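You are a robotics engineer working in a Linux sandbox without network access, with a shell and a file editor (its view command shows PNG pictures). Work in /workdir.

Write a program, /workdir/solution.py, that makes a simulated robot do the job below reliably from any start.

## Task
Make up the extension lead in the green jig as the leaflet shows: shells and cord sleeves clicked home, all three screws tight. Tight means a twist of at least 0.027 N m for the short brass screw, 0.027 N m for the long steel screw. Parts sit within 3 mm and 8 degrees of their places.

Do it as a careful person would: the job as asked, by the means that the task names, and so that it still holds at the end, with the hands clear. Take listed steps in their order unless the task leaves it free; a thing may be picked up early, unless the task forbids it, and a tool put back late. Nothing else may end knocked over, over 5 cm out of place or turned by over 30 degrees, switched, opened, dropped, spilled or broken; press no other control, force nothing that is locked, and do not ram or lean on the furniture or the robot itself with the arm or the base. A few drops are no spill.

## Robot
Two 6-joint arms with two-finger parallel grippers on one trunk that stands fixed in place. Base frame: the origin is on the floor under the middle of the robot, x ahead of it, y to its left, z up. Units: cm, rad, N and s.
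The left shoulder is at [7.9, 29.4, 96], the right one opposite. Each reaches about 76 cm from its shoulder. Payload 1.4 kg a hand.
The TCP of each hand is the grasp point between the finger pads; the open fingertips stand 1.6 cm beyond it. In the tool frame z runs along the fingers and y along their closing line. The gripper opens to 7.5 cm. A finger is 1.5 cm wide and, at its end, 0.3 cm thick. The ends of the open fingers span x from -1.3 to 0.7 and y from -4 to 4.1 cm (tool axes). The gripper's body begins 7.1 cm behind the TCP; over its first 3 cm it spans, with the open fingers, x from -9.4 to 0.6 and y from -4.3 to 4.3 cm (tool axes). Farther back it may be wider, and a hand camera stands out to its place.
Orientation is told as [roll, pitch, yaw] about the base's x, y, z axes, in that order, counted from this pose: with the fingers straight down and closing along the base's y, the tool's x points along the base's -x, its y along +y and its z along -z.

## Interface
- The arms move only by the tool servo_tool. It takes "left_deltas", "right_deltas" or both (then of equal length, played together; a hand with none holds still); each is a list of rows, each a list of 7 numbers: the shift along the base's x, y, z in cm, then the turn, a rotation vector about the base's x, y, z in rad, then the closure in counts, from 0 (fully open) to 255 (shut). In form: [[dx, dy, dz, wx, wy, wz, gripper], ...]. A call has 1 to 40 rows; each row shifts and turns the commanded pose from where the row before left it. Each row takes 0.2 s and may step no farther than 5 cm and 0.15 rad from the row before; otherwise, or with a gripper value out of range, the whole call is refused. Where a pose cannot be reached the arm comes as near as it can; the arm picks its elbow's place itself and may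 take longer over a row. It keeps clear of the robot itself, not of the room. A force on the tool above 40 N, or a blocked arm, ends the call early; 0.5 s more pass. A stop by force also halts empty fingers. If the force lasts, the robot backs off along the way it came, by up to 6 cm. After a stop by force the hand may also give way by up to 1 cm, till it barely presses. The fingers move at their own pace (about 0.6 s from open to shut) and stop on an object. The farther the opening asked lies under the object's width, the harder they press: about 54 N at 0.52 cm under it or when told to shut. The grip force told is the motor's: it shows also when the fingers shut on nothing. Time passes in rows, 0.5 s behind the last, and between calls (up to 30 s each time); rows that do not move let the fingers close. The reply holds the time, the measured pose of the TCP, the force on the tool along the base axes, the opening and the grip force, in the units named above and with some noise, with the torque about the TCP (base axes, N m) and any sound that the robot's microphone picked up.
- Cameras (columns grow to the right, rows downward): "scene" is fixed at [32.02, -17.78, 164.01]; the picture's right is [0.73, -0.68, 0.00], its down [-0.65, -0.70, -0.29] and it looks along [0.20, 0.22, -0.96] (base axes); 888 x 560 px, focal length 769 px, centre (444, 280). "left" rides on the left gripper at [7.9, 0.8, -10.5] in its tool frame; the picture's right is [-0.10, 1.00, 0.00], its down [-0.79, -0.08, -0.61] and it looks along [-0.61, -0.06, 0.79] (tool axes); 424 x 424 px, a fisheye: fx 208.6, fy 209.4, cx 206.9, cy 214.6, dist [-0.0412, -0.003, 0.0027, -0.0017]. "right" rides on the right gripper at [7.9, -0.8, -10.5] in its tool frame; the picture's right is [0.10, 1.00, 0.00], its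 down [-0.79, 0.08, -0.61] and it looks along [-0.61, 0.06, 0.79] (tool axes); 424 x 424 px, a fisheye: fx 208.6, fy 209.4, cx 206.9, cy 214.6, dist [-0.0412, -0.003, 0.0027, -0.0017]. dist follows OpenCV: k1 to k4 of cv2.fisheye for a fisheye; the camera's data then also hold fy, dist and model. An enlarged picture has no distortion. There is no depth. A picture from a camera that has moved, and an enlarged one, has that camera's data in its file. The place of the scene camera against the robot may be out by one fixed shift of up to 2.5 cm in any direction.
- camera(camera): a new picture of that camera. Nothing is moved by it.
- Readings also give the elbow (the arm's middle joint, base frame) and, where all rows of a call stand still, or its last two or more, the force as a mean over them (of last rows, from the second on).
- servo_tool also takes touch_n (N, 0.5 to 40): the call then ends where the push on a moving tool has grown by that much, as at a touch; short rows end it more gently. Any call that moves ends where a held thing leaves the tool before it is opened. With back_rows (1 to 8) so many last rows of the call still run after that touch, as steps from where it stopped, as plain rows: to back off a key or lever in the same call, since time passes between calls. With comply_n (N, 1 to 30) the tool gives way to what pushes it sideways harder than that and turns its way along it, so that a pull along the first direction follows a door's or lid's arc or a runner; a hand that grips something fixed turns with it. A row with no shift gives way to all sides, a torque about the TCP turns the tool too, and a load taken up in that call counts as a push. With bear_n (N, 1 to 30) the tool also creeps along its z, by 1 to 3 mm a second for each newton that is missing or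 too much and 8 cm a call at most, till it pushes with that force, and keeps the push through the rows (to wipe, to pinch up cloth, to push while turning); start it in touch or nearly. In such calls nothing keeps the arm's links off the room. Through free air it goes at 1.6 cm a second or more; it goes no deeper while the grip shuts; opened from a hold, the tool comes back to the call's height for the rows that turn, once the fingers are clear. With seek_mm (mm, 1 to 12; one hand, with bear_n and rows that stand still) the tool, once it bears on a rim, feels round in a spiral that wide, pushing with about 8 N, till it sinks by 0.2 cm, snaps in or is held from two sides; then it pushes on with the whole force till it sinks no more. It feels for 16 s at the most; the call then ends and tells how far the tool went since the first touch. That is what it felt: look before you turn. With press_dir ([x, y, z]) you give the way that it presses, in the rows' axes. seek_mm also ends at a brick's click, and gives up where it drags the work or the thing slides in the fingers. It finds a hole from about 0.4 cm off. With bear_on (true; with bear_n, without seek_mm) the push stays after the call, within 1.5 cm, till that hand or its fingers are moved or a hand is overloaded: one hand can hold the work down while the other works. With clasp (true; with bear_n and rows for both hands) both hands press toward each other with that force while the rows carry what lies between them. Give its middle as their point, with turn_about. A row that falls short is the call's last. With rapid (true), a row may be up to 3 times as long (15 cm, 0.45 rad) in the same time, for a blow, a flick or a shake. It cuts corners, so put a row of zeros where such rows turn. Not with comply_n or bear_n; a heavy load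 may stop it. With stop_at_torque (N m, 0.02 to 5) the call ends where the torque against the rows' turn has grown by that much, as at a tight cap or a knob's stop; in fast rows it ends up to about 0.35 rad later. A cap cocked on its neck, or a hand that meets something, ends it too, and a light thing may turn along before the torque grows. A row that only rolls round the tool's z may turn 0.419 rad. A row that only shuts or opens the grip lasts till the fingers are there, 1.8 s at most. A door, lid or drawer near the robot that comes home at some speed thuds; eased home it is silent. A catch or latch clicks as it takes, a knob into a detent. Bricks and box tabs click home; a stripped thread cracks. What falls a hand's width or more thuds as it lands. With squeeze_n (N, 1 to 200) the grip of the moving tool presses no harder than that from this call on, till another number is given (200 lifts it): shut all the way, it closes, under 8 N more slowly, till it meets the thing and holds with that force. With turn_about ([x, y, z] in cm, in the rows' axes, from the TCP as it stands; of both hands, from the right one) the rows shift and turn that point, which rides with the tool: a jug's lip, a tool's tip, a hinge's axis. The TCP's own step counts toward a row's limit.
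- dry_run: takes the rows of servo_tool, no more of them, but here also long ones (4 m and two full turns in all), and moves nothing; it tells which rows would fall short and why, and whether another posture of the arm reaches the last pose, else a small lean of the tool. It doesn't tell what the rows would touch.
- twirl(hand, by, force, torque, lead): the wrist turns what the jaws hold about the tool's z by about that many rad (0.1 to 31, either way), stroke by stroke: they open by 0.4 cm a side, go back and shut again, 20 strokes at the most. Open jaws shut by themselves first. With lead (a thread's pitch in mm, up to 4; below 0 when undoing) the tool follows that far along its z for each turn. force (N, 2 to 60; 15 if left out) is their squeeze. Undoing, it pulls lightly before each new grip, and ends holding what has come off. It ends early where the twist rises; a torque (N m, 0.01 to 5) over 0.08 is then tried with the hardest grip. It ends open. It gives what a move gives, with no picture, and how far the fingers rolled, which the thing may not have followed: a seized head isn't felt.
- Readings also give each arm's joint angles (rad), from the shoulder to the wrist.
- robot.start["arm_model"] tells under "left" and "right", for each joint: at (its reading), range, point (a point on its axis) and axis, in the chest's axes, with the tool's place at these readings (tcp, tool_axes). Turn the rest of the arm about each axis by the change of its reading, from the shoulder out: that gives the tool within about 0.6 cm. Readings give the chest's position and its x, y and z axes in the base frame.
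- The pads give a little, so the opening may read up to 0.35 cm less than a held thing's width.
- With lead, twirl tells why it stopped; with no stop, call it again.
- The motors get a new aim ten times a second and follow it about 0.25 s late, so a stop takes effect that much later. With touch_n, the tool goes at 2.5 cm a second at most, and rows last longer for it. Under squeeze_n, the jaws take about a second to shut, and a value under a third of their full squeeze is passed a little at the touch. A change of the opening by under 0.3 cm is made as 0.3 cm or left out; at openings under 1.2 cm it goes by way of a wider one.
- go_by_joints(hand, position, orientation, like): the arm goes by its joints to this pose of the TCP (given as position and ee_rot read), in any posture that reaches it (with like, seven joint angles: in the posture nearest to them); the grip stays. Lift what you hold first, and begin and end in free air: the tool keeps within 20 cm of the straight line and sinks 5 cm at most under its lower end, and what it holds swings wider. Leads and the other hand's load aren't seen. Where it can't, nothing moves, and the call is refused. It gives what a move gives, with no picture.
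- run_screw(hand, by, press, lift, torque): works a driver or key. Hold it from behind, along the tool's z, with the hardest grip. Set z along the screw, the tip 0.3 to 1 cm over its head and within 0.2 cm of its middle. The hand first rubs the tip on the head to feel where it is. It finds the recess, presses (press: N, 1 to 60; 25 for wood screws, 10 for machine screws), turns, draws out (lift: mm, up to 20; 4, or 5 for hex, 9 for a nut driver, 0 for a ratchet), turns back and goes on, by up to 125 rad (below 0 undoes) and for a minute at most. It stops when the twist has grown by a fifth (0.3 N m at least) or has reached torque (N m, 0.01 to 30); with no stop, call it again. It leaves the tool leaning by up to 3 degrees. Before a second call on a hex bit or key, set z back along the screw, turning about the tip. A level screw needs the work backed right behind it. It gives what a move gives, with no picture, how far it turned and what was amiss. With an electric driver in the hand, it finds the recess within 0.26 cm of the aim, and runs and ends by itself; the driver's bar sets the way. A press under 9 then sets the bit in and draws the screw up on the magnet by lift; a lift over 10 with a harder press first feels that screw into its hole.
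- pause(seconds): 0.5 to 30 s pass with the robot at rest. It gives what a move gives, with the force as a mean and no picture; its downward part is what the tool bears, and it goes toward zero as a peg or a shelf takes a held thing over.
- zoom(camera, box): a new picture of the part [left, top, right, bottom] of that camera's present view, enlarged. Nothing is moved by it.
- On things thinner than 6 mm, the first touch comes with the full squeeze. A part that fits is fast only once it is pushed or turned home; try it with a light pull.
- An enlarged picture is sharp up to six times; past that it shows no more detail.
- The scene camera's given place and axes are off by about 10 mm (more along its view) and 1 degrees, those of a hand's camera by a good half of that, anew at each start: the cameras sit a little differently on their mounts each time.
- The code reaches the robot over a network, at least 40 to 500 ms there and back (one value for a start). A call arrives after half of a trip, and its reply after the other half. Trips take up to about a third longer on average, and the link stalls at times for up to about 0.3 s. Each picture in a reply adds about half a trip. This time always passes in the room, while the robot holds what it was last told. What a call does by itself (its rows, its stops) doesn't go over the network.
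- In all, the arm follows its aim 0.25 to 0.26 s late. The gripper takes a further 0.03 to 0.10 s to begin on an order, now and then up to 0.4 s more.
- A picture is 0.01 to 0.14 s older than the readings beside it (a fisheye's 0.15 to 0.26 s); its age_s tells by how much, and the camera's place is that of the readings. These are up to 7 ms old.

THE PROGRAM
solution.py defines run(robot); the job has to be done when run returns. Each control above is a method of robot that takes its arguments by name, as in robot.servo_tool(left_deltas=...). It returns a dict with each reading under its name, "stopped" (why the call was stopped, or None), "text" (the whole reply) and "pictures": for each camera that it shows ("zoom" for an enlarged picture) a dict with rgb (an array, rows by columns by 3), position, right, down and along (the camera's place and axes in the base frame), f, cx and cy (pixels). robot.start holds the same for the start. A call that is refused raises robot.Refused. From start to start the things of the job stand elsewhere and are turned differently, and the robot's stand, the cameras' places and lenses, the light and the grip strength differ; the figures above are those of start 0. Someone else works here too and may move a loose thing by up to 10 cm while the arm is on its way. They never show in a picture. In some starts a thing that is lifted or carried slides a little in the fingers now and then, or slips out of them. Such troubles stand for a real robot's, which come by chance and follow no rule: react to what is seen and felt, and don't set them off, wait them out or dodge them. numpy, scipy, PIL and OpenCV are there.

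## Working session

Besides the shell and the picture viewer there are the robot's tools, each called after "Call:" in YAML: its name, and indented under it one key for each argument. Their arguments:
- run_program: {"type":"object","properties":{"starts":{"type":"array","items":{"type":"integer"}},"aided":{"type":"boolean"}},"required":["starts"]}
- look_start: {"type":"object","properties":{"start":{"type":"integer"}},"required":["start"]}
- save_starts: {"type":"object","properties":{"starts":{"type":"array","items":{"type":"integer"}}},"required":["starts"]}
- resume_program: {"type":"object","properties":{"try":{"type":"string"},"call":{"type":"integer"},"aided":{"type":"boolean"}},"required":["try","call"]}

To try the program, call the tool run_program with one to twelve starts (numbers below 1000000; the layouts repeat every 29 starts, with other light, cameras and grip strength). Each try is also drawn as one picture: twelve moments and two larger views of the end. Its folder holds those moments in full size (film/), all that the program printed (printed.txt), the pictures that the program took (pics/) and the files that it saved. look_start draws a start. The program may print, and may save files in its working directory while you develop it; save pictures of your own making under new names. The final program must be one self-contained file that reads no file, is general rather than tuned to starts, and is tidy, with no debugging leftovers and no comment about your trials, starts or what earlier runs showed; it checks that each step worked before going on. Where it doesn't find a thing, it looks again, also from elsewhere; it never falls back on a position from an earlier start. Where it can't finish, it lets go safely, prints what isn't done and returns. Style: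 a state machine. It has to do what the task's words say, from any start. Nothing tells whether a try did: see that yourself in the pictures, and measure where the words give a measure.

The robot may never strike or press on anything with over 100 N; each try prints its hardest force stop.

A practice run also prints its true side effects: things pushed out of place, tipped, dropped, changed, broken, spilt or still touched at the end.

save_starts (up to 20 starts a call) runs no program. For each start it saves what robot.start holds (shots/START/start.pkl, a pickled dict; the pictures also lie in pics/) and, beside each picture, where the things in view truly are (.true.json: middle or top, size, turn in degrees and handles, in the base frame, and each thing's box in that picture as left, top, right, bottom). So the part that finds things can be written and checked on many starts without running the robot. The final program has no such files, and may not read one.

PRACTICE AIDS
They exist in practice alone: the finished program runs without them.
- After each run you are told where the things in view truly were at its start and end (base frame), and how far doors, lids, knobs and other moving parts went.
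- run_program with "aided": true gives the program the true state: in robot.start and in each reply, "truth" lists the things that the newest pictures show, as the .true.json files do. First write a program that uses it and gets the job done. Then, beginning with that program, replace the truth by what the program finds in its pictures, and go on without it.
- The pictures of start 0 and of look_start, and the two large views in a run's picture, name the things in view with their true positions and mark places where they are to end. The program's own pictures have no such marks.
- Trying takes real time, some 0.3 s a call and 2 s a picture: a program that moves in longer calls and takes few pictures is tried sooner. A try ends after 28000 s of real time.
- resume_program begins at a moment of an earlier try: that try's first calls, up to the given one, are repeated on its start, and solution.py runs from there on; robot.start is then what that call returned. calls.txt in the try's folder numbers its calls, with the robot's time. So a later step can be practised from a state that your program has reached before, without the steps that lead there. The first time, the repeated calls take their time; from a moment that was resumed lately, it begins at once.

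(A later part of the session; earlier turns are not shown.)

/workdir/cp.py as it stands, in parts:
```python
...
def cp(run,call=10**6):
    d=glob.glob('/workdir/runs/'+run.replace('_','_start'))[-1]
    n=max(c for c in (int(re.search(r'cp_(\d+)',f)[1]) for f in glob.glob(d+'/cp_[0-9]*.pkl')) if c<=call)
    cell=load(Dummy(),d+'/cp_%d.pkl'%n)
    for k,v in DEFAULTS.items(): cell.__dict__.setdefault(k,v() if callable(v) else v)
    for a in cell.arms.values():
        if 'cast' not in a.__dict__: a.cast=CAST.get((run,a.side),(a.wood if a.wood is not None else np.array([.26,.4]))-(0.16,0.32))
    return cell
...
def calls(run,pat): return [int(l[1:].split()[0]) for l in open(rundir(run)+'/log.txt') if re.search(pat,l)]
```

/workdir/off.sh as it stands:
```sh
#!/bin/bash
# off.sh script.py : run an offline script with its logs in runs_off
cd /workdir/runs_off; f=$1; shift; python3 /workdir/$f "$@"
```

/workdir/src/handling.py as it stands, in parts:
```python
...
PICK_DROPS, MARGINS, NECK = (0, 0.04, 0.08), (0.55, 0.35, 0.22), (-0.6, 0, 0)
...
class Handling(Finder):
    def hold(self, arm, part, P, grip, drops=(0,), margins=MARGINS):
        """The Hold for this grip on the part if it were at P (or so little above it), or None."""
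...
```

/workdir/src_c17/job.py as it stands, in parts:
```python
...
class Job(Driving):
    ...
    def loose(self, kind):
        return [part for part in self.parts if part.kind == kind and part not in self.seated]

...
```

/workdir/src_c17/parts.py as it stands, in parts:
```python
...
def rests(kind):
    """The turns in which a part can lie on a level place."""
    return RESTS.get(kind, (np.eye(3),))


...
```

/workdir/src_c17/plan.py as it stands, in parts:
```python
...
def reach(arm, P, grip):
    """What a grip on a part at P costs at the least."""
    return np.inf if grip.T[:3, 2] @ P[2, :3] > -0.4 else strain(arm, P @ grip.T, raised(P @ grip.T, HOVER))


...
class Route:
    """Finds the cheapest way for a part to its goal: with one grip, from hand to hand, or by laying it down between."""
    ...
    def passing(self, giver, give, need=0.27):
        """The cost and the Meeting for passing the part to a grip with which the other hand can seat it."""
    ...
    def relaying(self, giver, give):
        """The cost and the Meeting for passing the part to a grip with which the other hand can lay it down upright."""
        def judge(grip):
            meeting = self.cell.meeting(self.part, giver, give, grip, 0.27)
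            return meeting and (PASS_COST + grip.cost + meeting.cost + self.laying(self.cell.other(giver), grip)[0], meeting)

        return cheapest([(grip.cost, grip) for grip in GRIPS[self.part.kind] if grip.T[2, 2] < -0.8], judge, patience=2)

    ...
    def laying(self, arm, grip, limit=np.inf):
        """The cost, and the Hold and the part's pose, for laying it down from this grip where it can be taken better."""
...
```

```bash
cd /workdir; cat > t42.py <<'EOF'
from cp import *
import time
for k,R in enumerate(rests('prong')): print(k,np.round(R,2).tolist())
for call in calls('088_104','route prong inf')[:5]:
    cell=cp('088_104',call)
    goal=cell.goal()
    part=cell.loose('prong')[0]
    P=part.world
    print(call,np.round(P[:3],2).tolist())
    r=Route(cell,part,goal)
    for arm,grip in r.pairs:
        if reach(arm,P,grip)<np.inf:
            h=cell.hold(arm,part,P,grip,PICK_DROPS)
            if h:
                t=time.time()
                print(' ',arm.side,np.round(grip.T[:3,3],2),np.round(grip.T[:3,2],2),np.round(grip.T[:3,1],2),round(grip.cost,2),round(h.cost,2),'pass',r.passing(arm,grip)[0],'lay',r.laying(arm,grip)[0],'relay',r.relaying(arm,grip)[0],round(time.time()-t,1))
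    if call>460: break
EOF
time ./off.sh t42.py; cat src/passing.py; grep -n "def cheapest" -A22 src/*.py
```

```text
0 [[0.99, 0.0, -0.16], [0.0, 1.0, 0.0], [0.16, 0.0, 0.99]]
1 [[1.0, 0.0, 0.0], [0.0, 0.0, -1.0], [0.0, 1.0, 0.0]]
2 [[1.0, 0.0, 0.0], [0.0, 0.0, 1.0], [0.0, -1.0, 0.0]]
3 [[1.0, 0.0, 0.0], [0.0, -1.0, -0.0], [0.0, 0.0, -1.0]]
400 [[-0.99, -0.02, -0.16, -13.08], [0.16, -0.03, -0.99, -11.72], [0.02, -1.0, 0.03, -0.67]]
  left [-0.3  -1.46  0.15] [0. 1. 0.] [0. 0. 1.] 0.42 0.46 pass inf lay inf relay inf 1.9
  left [-0.41 -1.54  0.15] [0.21 0.98 0.  ] [0. 0. 1.] 0.54 0.42 pass inf lay inf relay inf 0.0
  left [-0.22 -1.52  0.15] [-0.21  0.98  0.  ] [0. 0. 1.] 0.5 0.49 pass inf lay inf relay inf 0.0
  left [-0.56 -1.54  0.15] [0.41 0.91 0.  ] [0. 0. 1.] 0.8 0.39 pass inf lay inf relay inf 0.0
  left [-0.13 -1.5   0.15] [-0.41  0.91  0.  ] [0. 0. 1.] 0.79 0.8 pass inf lay inf relay inf 0.0
  left [-0.4  -1.46  0.15] [0. 1. 0.] [ 0.  0. -1.] 0.67 0.35 pass inf lay inf relay inf 0.1
  left [-0.29 -1.54  0.15] [-0.21  0.98  0.  ] [ 0.  0. -1.] 0.94 0.34 pass inf lay inf relay inf 0.0
  left [-0.48 -1.52  0.15] [0.21 0.98 0.  ] [ 0.  0. -1.] 0.67 0.39 pass inf lay inf relay inf 0.0
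  left [-0.14 -1.54  0.15] [-0.41  0.91  0.  ] [ 0.  0. -1.] 1.31 0.33 pass inf lay inf relay inf 0.0
  left [-0.57 -1.5   0.15] [0.41 0.91 0.  ] [ 0.  0. -1.] 0.8 0.39 pass inf lay inf relay inf 0.1
  left [ 0.06 -1.49  0.15] [-0.56  0.83  0.  ] [ 0.  0. -1.] 1.63 0.33 pass inf lay inf relay inf 0.0
  left [-0.55 -1.46  0.15] [0. 1. 0.] [0. 0. 1.] 0.53 0.33 pass inf lay inf relay inf 0.0
  left [-0.66 -1.54  0.15] [0.21 0.98 0.  ] [0. 0. 1.] 0.54 0.26 pass inf lay inf relay inf 0.0
  left [-0.47 -1.52  0.15] [-0.21  0.98  0.  ] [0. 0. 1.] 0.7 0.33 pass inf lay inf relay inf 0.0
  left [-0.81 -1.54  0.15] [0.41 0.91 0.  ] [0. 0. 1.] 0.8 0.32 pass inf lay inf relay inf 0.0
  left [-0.38 -1.5   0.15] [-0.41  0.91  0.  ] [0. 0. 1.] 0.99 0.7 pass inf lay inf relay inf 0.0
  left [-0.65 -1.46  0.15] [0. 1. 0.] [ 0.  0. -1.] 0.87 0.3 pass inf lay inf relay 6.8545623970525345 2.7
  left [-0.54 -1.54  0.15] [-0.21  0.98  0.  ] [ 0.  0. -1.] 1.14 0.23 pass inf lay inf relay 6.668714020985909 0.7
  left [-0.73 -1.52  0.15] [0.21 0.98 0.  ] [ 0.  0. -1.] 0.7 0.26 pass inf lay inf relay inf 0.1
  left [-0.39 -1.54  0.15] [-0.41  0.91  0.  ] [ 0.  0. -1.] 1.51 0.31 pass inf lay inf relay 6.801619908005376 0.4
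  left [-0.82 -1.5   0.15] [0.41 0.91 0.  ] [ 0.  0. -1.] 0.8 0.32 pass inf lay inf relay inf 0.0
  left [-0.19 -1.49  0.15] [-0.56  0.83  0.  ] [ 0.  0. -1.] 1.83 0.33 pass inf lay inf relay inf 0.1
  left [-0.75 -1.46  0.15] [0. 1. 0.] [0. 0. 1.] 0.69 0.34 pass inf lay inf relay inf 0.0
  left [-0.86 -1.54  0.15] [0.21 0.98 0.  ] [0. 0. 1.] 0.68 0.21 pass inf lay inf relay inf 0.0
  left [-0.67 -1.52  0.15] [-0.21  0.98  0.  ] [0. 0. 1.] 0.86 0.33 pass inf lay inf relay inf 0.0
  left [-1.01 -1.54  0.15] [0.41 0.91 0.  ] [0. 0. 1.] 0.83 0.33 pass inf lay inf relay inf 0.0
  left [-0.58 -1.5   0.15] [-0.41  0.91  0.  ] [0. 0. 1.] 1.15 0.64 pass inf lay inf relay inf 0.0
  left [-0.85 -1.46  0.15] [0. 1. 0.] [ 0.  0. -1.] 1.03 0.23 pass inf lay inf relay 6.266305547835474 2.3
  left [-0.74 -1.54  0.15] [-0.21  0.98  0.  ] [ 0.  0. -1.] 1.3 0.21 pass inf lay inf relay 5.98201045913801 1.2
  left [-0.93 -1.52  0.15] [0.21 0.98 0.  ] [ 0.  0. -1.] 0.86 0.26 pass inf lay inf relay 6.787206194358714 0.6
  left [-0.59 -1.54  0.15] [-0.41  0.91  0.  ] [ 0.  0. -1.] 1.67 0.2 pass inf lay inf relay 6.074751439216059 1.3
  left [-1.02 -1.5   0.15] [0.41 0.91 0.  ] [ 0.  0. -1.] 0.84 0.33 pass inf lay inf relay inf 0.1
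  left [-0.39 -1.49  0.15] [-0.56  0.83  0.  ] [ 0.  0. -1.] 1.99 0.33 pass inf lay inf relay 6.797237951335914 0.4
  right [-0.56 -1.54  0.15] [0.41 0.91 0.  ] [0. 0. 1.] 0.8 0.46 pass inf lay inf relay inf 0.0
  right [-0.76 -1.49  0.15] [0.56 0.83 0.  ] [0. 0. 1.] 1.12 0.25 pass inf lay inf relay inf 0.0
  right [-0.81 -1.54  0.15] [0.41 0.91 0.  ] [0. 0. 1.] 0.8 0.36 pass inf lay inf relay inf 0.0
  right [-1.01 -1.49  0.15] [0.56 0.83 0.  ] [0. 0. 1.] 1.12 0.25 pass inf lay inf relay inf 0.0
  right [-1.01 -1.54  0.15] [0.41 0.91 0.  ] [0. 0. 1.] 0.83 0.35 pass inf lay inf relay inf 0.0
  right [-1.21 -1.49  0.15] [0.56 0.83 0.  ] [0. 0. 1.] 1.14 0.25 pass inf lay inf relay inf 7.0
450 [[0.72, -0.0, 0.7, -7.52], [-0.7, -0.03, 0.72, -7.73], [0.02, -1.0, -0.02, 0.31]]
  left [ 0.57 -1.5   0.  ] [0.56 0.83 0.  ] [0. 0. 1.] 1.22 1.36 pass inf lay inf relay inf 2.0
  left [ 0.95 -1.47  0.  ] [0. 1. 0.] [ 0.  0. -1.] 0.32 0.47 pass inf lay inf relay inf 0.0
  left [ 1.1  -1.55  0.  ] [-0.21  0.98  0.  ] [ 0.  0. -1.] 0.44 0.63 pass inf lay inf relay inf 0.0
  left [ 0.83 -1.53  0.  ] [0.21 0.98 0.  ] [ 0.  0. -1.] 0.34 0.58 pass inf lay inf relay inf 0.0
  left [ 1.23 -1.55  0.  ] [-0.41  0.91  0.  ] [ 0.  0. -1.] 0.7 0.68 pass inf lay inf relay inf 0.0
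  left [ 0.78 -1.51  0.  ] [0.41 0.91 0.  ] [ 0.  0. -1.] 0.65 1.78 pass inf lay inf relay inf 0.0
  left [ 1.2  -1.47  0.  ] [0. 1. 0.] [ 0.  0. -1.] 0.4 1.16 pass inf lay inf relay inf 0.0
  left [-0.3  -1.46  0.15] [0. 1. 0.] [0. 0. 1.] 0.42 0.09 pass inf lay inf relay inf 0.0
  left [-0.41 -1.54  0.15] [0.21 0.98 0.  ] [0. 0. 1.] 0.54 0.13 pass inf lay inf relay inf 0.0
  left [-0.22 -1.52  0.15] [-0.21  0.98  0.  ] [0. 0. 1.] 0.5 0.44 pass inf lay inf relay inf 0.0
  left [-0.56 -1.54  0.15] [0.41 0.91 0.  ] [0. 0. 1.] 0.8 0.22 pass inf lay inf relay inf 0.0
  left [-0.4  -1.46  0.15] [0. 1. 0.] [ 0.  0. -1.] 0.67 0.17 pass inf lay inf relay inf 0.1
  left [-0.29 -1.54  0.15] [-0.21  0.98  0.  ] [ 0.  0. -1.] 0.94 0.11 pass inf lay inf relay inf 0.0
  left [-0.48 -1.52  0.15] [0.21 0.98 0.  ] [ 0.  0. -1.] 0.67 0.32 pass inf lay inf relay inf 0.0
  left [-0.14 -1.54  0.15] [-0.41  0.91  0.  ] [ 0.  0. -1.] 1.31 0.08 pass inf lay inf relay inf 0.0
  left [ 0.06 -1.49  0.15] [-0.56  0.83  0.  ] [ 0.  0. -1.] 1.63 0.07 pass inf lay inf relay inf 0.0
  left [-0.55 -1.46  0.15] [0. 1. 0.] [0. 0. 1.] 0.53 0.09 pass inf lay inf relay inf 0.0
  left [-0.66 -1.54  0.15] [0.21 0.98 0.  ] [0. 0. 1.] 0.54 0.14 pass inf lay inf relay inf 0.0
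  left [-0.47 -1.52  0.15] [-0.21  0.98  0.  ] [0. 0. 1.] 0.7 0.28 pass inf lay inf relay inf 0.0
  left [-0.81 -1.54  0.15] [0.41 0.91 0.  ] [0. 0. 1.] 0.8 0.24 pass inf lay inf relay inf 0.0
  left [-0.65 -1.46  0.15] [0. 1. 0.] [ 0.  0. -1.] 0.87 0.18 pass inf lay inf relay 7.7143631338423555 3.0
  left [-0.54 -1.54  0.15] [-0.21  0.98  0.  ] [ 0.  0. -1.] 1.14 0.11 pass inf lay inf relay 6.70413044668981 2.1
  left [-0.73 -1.52  0.15] [0.21 0.98 0.  ] [ 0.  0. -1.] 0.7 0.34 pass inf lay inf relay inf 0.1
  left [-0.39 -1.54  0.15] [-0.41  0.91  0.  ] [ 0.  0. -1.] 1.51 0.08 pass inf lay inf relay inf 0.2
  left [-0.19 -1.49  0.15] [-0.56  0.83  0.  ] [ 0.  0. -1.] 1.83 0.07 pass inf lay inf relay inf 0.1
  left [-0.75 -1.46  0.15] [0. 1. 0.] [0. 0. 1.] 0.69 0.1 pass inf lay inf relay inf 0.0
  left [-0.86 -1.54  0.15] [0.21 0.98 0.  ] [0. 0. 1.] 0.68 0.14 pass inf lay inf relay inf 0.0
  left [-0.67 -1.52  0.15] [-0.21  0.98  0.  ] [0. 0. 1.] 0.86 0.08 pass inf lay inf relay inf 0.0
  left [-1.01 -1.54  0.15] [0.41 0.91 0.  ] [0. 0. 1.] 0.83 0.26 pass inf lay inf relay inf 0.0
  left [-0.85 -1.46  0.15] [0. 1. 0.] [ 0.  0. -1.] 1.03 0.18 pass inf lay inf relay 6.034704957559642 2.6
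  left [-0.74 -1.54  0.15] [-0.21  0.98  0.  ] [ 0.  0. -1.] 1.3 0.11 pass inf lay inf relay 5.7616029781777796 0.9
  left [-0.93 -1.52  0.15] [0.21 0.98 0.  ] [ 0.  0. -1.] 0.86 0.35 pass inf lay inf relay 6.727673766016675 0.5
  left [-0.59 -1.54  0.15] [-0.41  0.91  0.  ] [ 0.  0. -1.] 1.67 0.08 pass inf lay inf relay 5.8591312942312825 1.1
  left [-0.39 -1.49  0.15] [-0.56  0.83  0.  ] [ 0.  0. -1.] 1.99 0.07 pass inf lay inf relay inf 0.2
  right [ 1.1  -1.55  0.  ] [-0.21  0.98  0.  ] [ 0.  0. -1.] 0.44 2.0 pass inf lay inf relay inf 0.0
  right [ 1.23 -1.55  0.  ] [-0.41  0.91  0.  ] [ 0.  0. -1.] 0.7 0.69 pass inf lay inf relay inf 0.0
  right [-0.14 -1.54  0.15] [-0.41  0.91  0.  ] [ 0.  0. -1.] 1.31 0.13 pass inf lay inf relay inf 0.0
  right [ 0.06 -1.49  0.15] [-0.56  0.83  0.  ] [ 0.  0. -1.] 1.63 0.03 pass inf lay inf relay inf 0.0
  right [-0.39 -1.54  0.15] [-0.41  0.91  0.  ] [ 0.  0. -1.] 1.51 0.15 pass inf lay inf relay inf 6.9
  right [-0.19 -1.49  0.15] [-0.56  0.83  0.  ] [ 0.  0. -1.] 1.83 0.03 pass inf lay inf relay inf 0.1
  right [-0.59 -1.54  0.15] [-0.41  0.91  0.  ] [ 0.  0. -1.] 1.67 0.16 pass inf lay inf relay 6.290454410425778 12.6
  right [-0.39 -1.49  0.15] [-0.56  0.83  0.  ] [ 0.  0. -1.] 1.99 0.04 pass inf lay inf relay inf 3.9
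498 [[-1.0, -0.03, 0.03, -7.49], [-0.03, 0.01, -1.0, -6.48], [0.03, -1.0, -0.01, 0.32]]
  left [ 1.05 -1.47  0.  ] [0. 1. 0.] [0. 0. 1.] 0.32 0.25 pass inf lay inf relay inf 3.3
  left [ 1.17 -1.53  0.  ] [-0.21  0.98  0.  ] [0. 0. 1.] 0.32 0.03 pass inf lay inf relay inf 0.0
  left [ 1.22 -1.51  0.  ] [-0.41  0.91  0.  ] [0. 0. 1.] 0.45 0.01 pass inf lay inf relay inf 0.0
  left [ 0.95 -1.47  0.  ] [0. 1. 0.] [ 0.  0. -1.] 0.32 0.27 pass inf lay inf relay inf 0.0
  left [ 1.1  -1.55  0.  ] [-0.21  0.98  0.  ] [ 0.  0. -1.] 0.44 0.1 pass inf lay inf relay inf 0.0
  left [ 1.23 -1.55  0.  ] [-0.41  0.91  0.  ] [ 0.  0. -1.] 0.7 0.04 pass inf lay inf relay inf 0.0
  left [ 1.43 -1.5   0.  ] [-0.56  0.83  0.  ] [ 0.  0. -1.] 1.02 0.02 pass inf lay inf relay inf 0.0
  left [ 1.3  -1.47  0.  ] [0. 1. 0.] [0. 0. 1.] 0.47 0.23 pass inf lay inf relay inf 0.3
  left [ 1.42 -1.53  0.  ] [-0.21  0.98  0.  ] [0. 0. 1.] 0.34 0.02 pass inf lay inf relay inf 0.2
  left [ 1.47 -1.51  0.  ] [-0.41  0.91  0.  ] [0. 0. 1.] 0.45 0.01 pass inf lay inf relay inf 0.0
  left [ 1.2  -1.47  0.  ] [0. 1. 0.] [ 0.  0. -1.] 0.4 0.26 pass inf lay inf relay inf 0.0
  left [ 1.35 -1.55  0.  ] [-0.21  0.98  0.  ] [ 0.  0. -1.] 0.44 0.1 pass inf lay inf relay inf 0.0
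  left [ 1.48 -1.55  0.  ] [-0.41  0.91  0.  ] [ 0.  0. -1.] 0.7 0.04 pass inf lay inf relay inf 0.0
  left [ 1.68 -1.5   0.  ] [-0.56  0.83  0.  ] [ 0.  0. -1.] 1.02 0.02 pass inf lay inf relay inf 0.1
  left [-0.22 -1.52  0.15] [-0.21  0.98  0.  ] [0. 0. 1.] 0.5 0.13 pass inf lay inf relay inf 0.0
  left [-0.13 -1.5   0.15] [-0.41  0.91  0.  ] [0. 0. 1.] 0.79 0.01 pass inf lay inf relay inf 0.0
  left [-0.08 -1.44  0.15] [-0.56  0.83  0.  ] [0. 0. 1.] 1.13 0.01 pass inf lay inf relay inf 0.0
  left [-0.29 -1.54  0.15] [-0.21  0.98  0.  ] [ 0.  0. -1.] 0.94 0.12 pass inf lay inf relay inf 0.0
  left [-0.14 -1.54  0.15] [-0.41  0.91  0.  ] [ 0.  0. -1.] 1.31 0.05 pass inf lay inf relay inf 0.0
  left [ 0.06 -1.49  0.15] [-0.56  0.83  0.  ] [ 0.  0. -1.] 1.63 0.02 pass inf lay inf relay inf 0.0
  left [-0.47 -1.52  0.15] [-0.21  0.98  0.  ] [0. 0. 1.] 0.7 0.14 pass inf lay inf relay inf 0.0
  left [-0.38 -1.5   0.15] [-0.41  0.91  0.  ] [0. 0. 1.] 0.99 0.01 pass inf lay inf relay inf 0.0
  left [-0.33 -1.44  0.15] [-0.56  0.83  0.  ] [0. 0. 1.] 1.33 0.13 pass inf lay inf relay inf 0.0
  left [-0.54 -1.54  0.15] [-0.21  0.98  0.  ] [ 0.  0. -1.] 1.14 0.59 pass inf lay inf relay 6.547310943663039 1.9
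  left [-0.39 -1.54  0.15] [-0.41  0.91  0.  ] [ 0.  0. -1.] 1.51 0.06 pass inf lay inf relay 7.513890035544316 0.4
  left [-0.19 -1.49  0.15] [-0.56  0.83  0.  ] [ 0.  0. -1.] 1.83 0.02 pass inf lay inf relay inf 0.1
  left [-0.67 -1.52  0.15] [-0.21  0.98  0.  ] [0. 0. 1.] 0.86 0.16 pass inf lay inf relay inf 0.0
  left [-0.58 -1.5   0.15] [-0.41  0.91  0.  ] [0. 0. 1.] 1.15 0.02 pass inf lay inf relay inf 0.0
  left [-0.53 -1.44  0.15] [-0.56  0.83  0.  ] [0. 0. 1.] 1.49 0.57 pass inf lay inf relay inf 0.0
  left [-0.59 -1.54  0.15] [-0.41  0.91  0.  ] [ 0.  0. -1.] 1.67 0.64 pass inf lay inf relay 5.699057709083716 1.4
  left [-0.39 -1.49  0.15] [-0.56  0.83  0.  ] [ 0.  0. -1.] 1.99 0.02 pass inf lay inf relay 7.508733543765873 0.4
  right [ 0.77 -1.55  0.  ] [0.41 0.91 0.  ] [0. 0. 1.] 0.9 0.31 pass inf lay inf relay inf 0.0
  right [ 0.57 -1.5   0.  ] [0.56 0.83 0.  ] [0. 0. 1.] 1.22 0.12 pass inf lay inf relay inf 0.0
  right [ 1.02 -1.55  0.  ] [0.41 0.91 0.  ] [0. 0. 1.] 1.1 0.33 pass inf lay inf relay 5.367906235878134 4.1
  right [ 0.82 -1.5   0.  ] [0.56 0.83 0.  ] [0. 0. 1.] 1.42 0.13 pass inf lay inf relay inf 0.0
  right [-0.56 -1.54  0.15] [0.41 0.91 0.  ] [0. 0. 1.] 0.8 0.22 pass inf lay inf relay inf 0.0
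  right [-0.76 -1.49  0.15] [0.56 0.83 0.  ] [0. 0. 1.] 1.12 0.09 pass inf lay inf relay inf 0.0
  right [-0.81 -1.54  0.15] [0.41 0.91 0.  ] [0. 0. 1.] 0.8 0.21 pass inf lay inf relay inf 0.0
  right [-1.01 -1.49  0.15] [0.56 0.83 0.  ] [0. 0. 1.] 1.12 0.09 pass inf lay inf relay inf 0.0
  right [-1.01 -1.54  0.15] [0.41 0.91 0.  ] [0. 0. 1.] 0.83 0.2 pass inf lay inf relay inf 0.0
  right [-1.21 -1.49  0.15] [0.56 0.83 0.  ] [0. 0. 1.] 1.14 0.11 pass inf lay inf relay inf 8.0
from handling import *

# ---------------------------------------------------------------- passing a part from hand to hand

STANDOFF = 4.5


class Meeting:
    """The taking hand's grip, the part's pose in the air, the play that each hand opens by, and the cost."""

    def __init__(self, grip, P, play, cost):
        self.grip, self.P, self.play, self.cost = grip, P, play, cost


def drawn_back(T, distance):
    return T @ shift(0, 0, -distance)


class Passing(Handling):
    def rendezvous(self, part, hands, wide=None):
        """The cost and the pose of the part in the air before the robot, for two hands at given poses on it."""
        across = unit(hands["right"][:3, 2] - hands["left"][:3, 2])
        frame = np.c_[across, np.linalg.svd([across])[2][1:].T]
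        frame[:, 2] *= np.linalg.det(frame)
        middle = (hands["left"][:3, 3] + hands["right"][:3, 3]) / 2
        robot = self.arms["right"].base[:3, 3]
        options = []
        for z, yaw, tilt, spin in product((10, 16), (0, -0.5, 0.5), (0, -0.5, 0.5), np.radians(np.arange(0, 360, 24))):
            R = rz(np.pi + yaw) @ ry(tilt) @ rx(spin) @ frame.T
            P, cost = pose(R, (robot[0], min(-6, robot[1] + 43), z) - R @ middle), 0.0
            for side, T in hands.items():
                T = P @ T
                if T[2, 2] > 0.1 or slack(q := self.arms[side].joints_for(T)) < 0.12 or q[2] < 0.7:
                    break
                cost += 0.5 * (1 + T[2, 2]) ** 2 + 2 * max(0, 0.45 - slack(q)) + max(0, 1.2 - q[2])
            else:
                options.append((cost, (cost, P)))

        def judge(item):
            cost, P = item
            things = self.obstacles(part)
            poses = [(self.arms[side], drawn_back(P @ T, back)) for side, T in hands.items() for back in (0, STANDOFF)]
            if any(slack(arm.joints_for(T)) < 0.05 or gap(arm.solids(T, OPEN) + [(P, part.solid)], things, 2) < 2 for arm, T in poses):
                return None
            room = apart(*(arm.balls(arm.joints_for(T), OPEN if arm is wide else 3.0) for arm, T in poses[::2]))
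            return room > self.berth - 2.5 and (cost + 0.3 * max(0, 3 - room), P)

        return cheapest(options, judge)

    def inspect(self, arm):
        """Show the held part to the other hand's camera from the side, to learn how it lies between the fingers."""
        part, other = arm.held, self.other(arm)
        point = (apply(part.T, part.solid.middle) + (0, 0, 1)) / 2
        aim = unit(other.camera.T[:3, :3] @ (0, -0.32, 1))
        level = ry(np.arctan2(-aim[0], aim[2]))
        options = []
        for facing, spin in product((1, -1), np.radians([0, 60, 120, 180, 240, 300])):
            R = rx(facing * 1.3) @ rz(spin) @ level
            T = pose(R, point - (17 + part.solid.radius) * R @ aim - R @ other.camera.T[:3, 3])
            if gap(other.solids(T, OPEN), [Body(*pair) for pair in arm.solids(np.eye(4), loaded=True)], 2.5) >= 2.5:
                options.append((abs(T[2, 2]), T))

        def judge(T):
            cost, P = self.rendezvous(part, {arm.side: inv(part.T), other.side: inv(part.T) @ T}, other)
            return P is not None and (cost, (P @ inv(part.T), T))

        best = cheapest(options, judge)[1]
        if best is None:
            raise Stuck("the %s cannot be shown to the other hand" % part.kind)
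        held, T = best
        other.grip(OPEN)
        self.go(arm, held)
        self.travel(other, other.joints_for(held @ T))
        part.doubt((0.1, 0.01, 0.1, 0.02, 0.15, 0.01), arm.T @ shift(0, 0, TIP_Z - 0.3))
        for turn in (0, 0.6):
            if turn:
                arm.follow([arm.q + (0, 0, 0, 0, 0, -turn * np.sign(arm.q[5]))])
            arm.loosen()
            self.sight([other], part, part.solid.radius + 2.2, point=apply(arm.T, point), search=True)

    def room_between(self, part, holder, held, mover, grip, play, need):
        """The room that a hand has to come to its grip on a part, or leave it, beside the hand that holds it."""
        there = [Body(*pair) for pair in holder.solids(held.T, held.width)]
        room = 0.8
        for back in (0, 1, 2.2, STANDOFF):
            solids = mover.solids(drawn_back(grip.T, back), grip.width + 2 * play)
            room = gap(solids, there, room)
            if room < need or gap(solids[:2], [Body(np.eye(4), part.solid)], 0.2) < 0.15:
                return 0.0
        return room

    def meeting(self, part, giver, give, take, need=0.12):
        """Where the giver, with its grip, can pass the part to the other hand's grip; or None."""
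        taker = self.other(giver)
        if np.linalg.norm(take.T[:3, 2] - give.T[:3, 2]) < 0.6 or np.linalg.norm((take.T - give.T)[:3] @ (0, 0, 1.1, 1)) < 1:
            return None
        rooms = []
        for play in (0.55, 0.35):
            room = self.room_between(part, giver, give, taker, take, play, need)
            rooms.append((room and min(room, self.room_between(part, taker, take, giver, give, play, need)), play))
        room, play = max(rooms, key=lambda r: r[0] + 0.3 * r[1] * (r[0] > 0))
        if room == 0:
            return None
        cost, P = self.rendezvous(part, {giver.side: give.T, taker.side: take.T})
        tips = apply(take.T, box(-0.4, 0.5, -take.width / 2 - play, take.width / 2 + play, 0, 1))
        eye = (give.T @ giver.camera.T)[:3, 3]
        blind = 1 - self.visible(eye, tips, giver.solids(give.T, give.width)[:2])
        return None if P is None else Meeting(take, P, play, 0.4 * cost + 2 * (0.8 - room) + 0.55 - play + 0.6 * blind)

    def hand_over(self, giver, meeting, squeeze=SQUEEZE):
        part, taker, give, take = giver.held, self.other(giver), giver.present_grip(), meeting.grip
        taker.grip(take.width + 2 * meeting.play)
        self.go(giver, meeting.P @ inv(part.T))
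        self.travel(taker, taker.joints_for(drawn_back(part.world @ take.T, STANDOFF)))
        for arm in (giver, taker):
            arm.loosen()
        for back, within in ((STANDOFF, 0.5), (2.0, 0.15), (0.9, 0.08)):
            taker.settle(drawn_back(part.world @ take.T, back), within=within, angle=0.03)
            between_hands = (apply(giver.T, (0, 0, 1)) + apply(taker.T, (0, 0, 1))) / 2
            self.sight([taker, giver], part, 2.6 + back / 2 + 0.3 * part.solid.radius, point=between_hands, search=back == STANDOFF)
        taker.settle(part.world @ take.T, within=0.06, angle=0.025)
        off = twist(inv(part.world @ take.T) @ taker.T)
        taker.grip(0, squeeze)
        self.note("taken", off, taker.width, take.width, taker.grip_force)
        if not fits(taker.width, part, take):
            taker.grip(take.width + 2 * meeting.play)
            raise Stuck("the %s hand missed the %s" % (taker.side, part.kind))
        giver.grip(give.width + 2 * meeting.play)
        giver.held = None
        taker.take_over(part, take, off, (0.07, 0.03, 0.07, 0.04, 0.06, 0.015))
        giver.glide(shift(*-STANDOFF * giver.T[:3, 2]), step=0.4)
src/cell.py:38:def cheapest(options, judge, limit=np.inf, patience=12):
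src/cell.py-39-    """Judge the (lower bound, item) options in their order, till none is likely to beat the best (cost, result) or the limit."""
src/cell.py-40-    best, idle = (np.inf, None), 0
src/cell.py-41-    for bound, item in sorted(options, key=lambda option: option[0]):
src/cell.py-42-        if bound >= min(best[0], limit) - 0.15 or idle > patience:
src/cell.py-43-            break
src/cell.py-44-        result = judge(item)
src/cell.py-45-        if result and result[0] < best[0]:
src/cell.py-46-            best, idle = result, 0
src/cell.py-47-        elif result and best[1] is not None:
src/cell.py-48-            idle += 1
src/cell.py-49-    return best
src/cell.py-50-
src/cell.py-51-
src/cell.py-52-def gap(movers, things, reach=0.5):
src/cell.py-53-    """The least distance, up to the reach, between solids at given poses and the things."""
src/cell.py-54-    least = reach
src/cell.py-55-    for thing in things:
src/cell.py-56-        back, B = inv(thing.world), thing.solid
src/cell.py-57-        for T, A in movers:
src/cell.py-58-            T = back @ T
src/cell.py-59-            middle, half = T[:3, :3] @ A.middle + T[:3, 3], np.abs(T[:3, :3]) @ (A.high - A.middle) + least
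src/cell.py-60-            low, high = middle - half, middle + half
real	1m24.624s
user	1m24.151s
sys	0m0.449s
```

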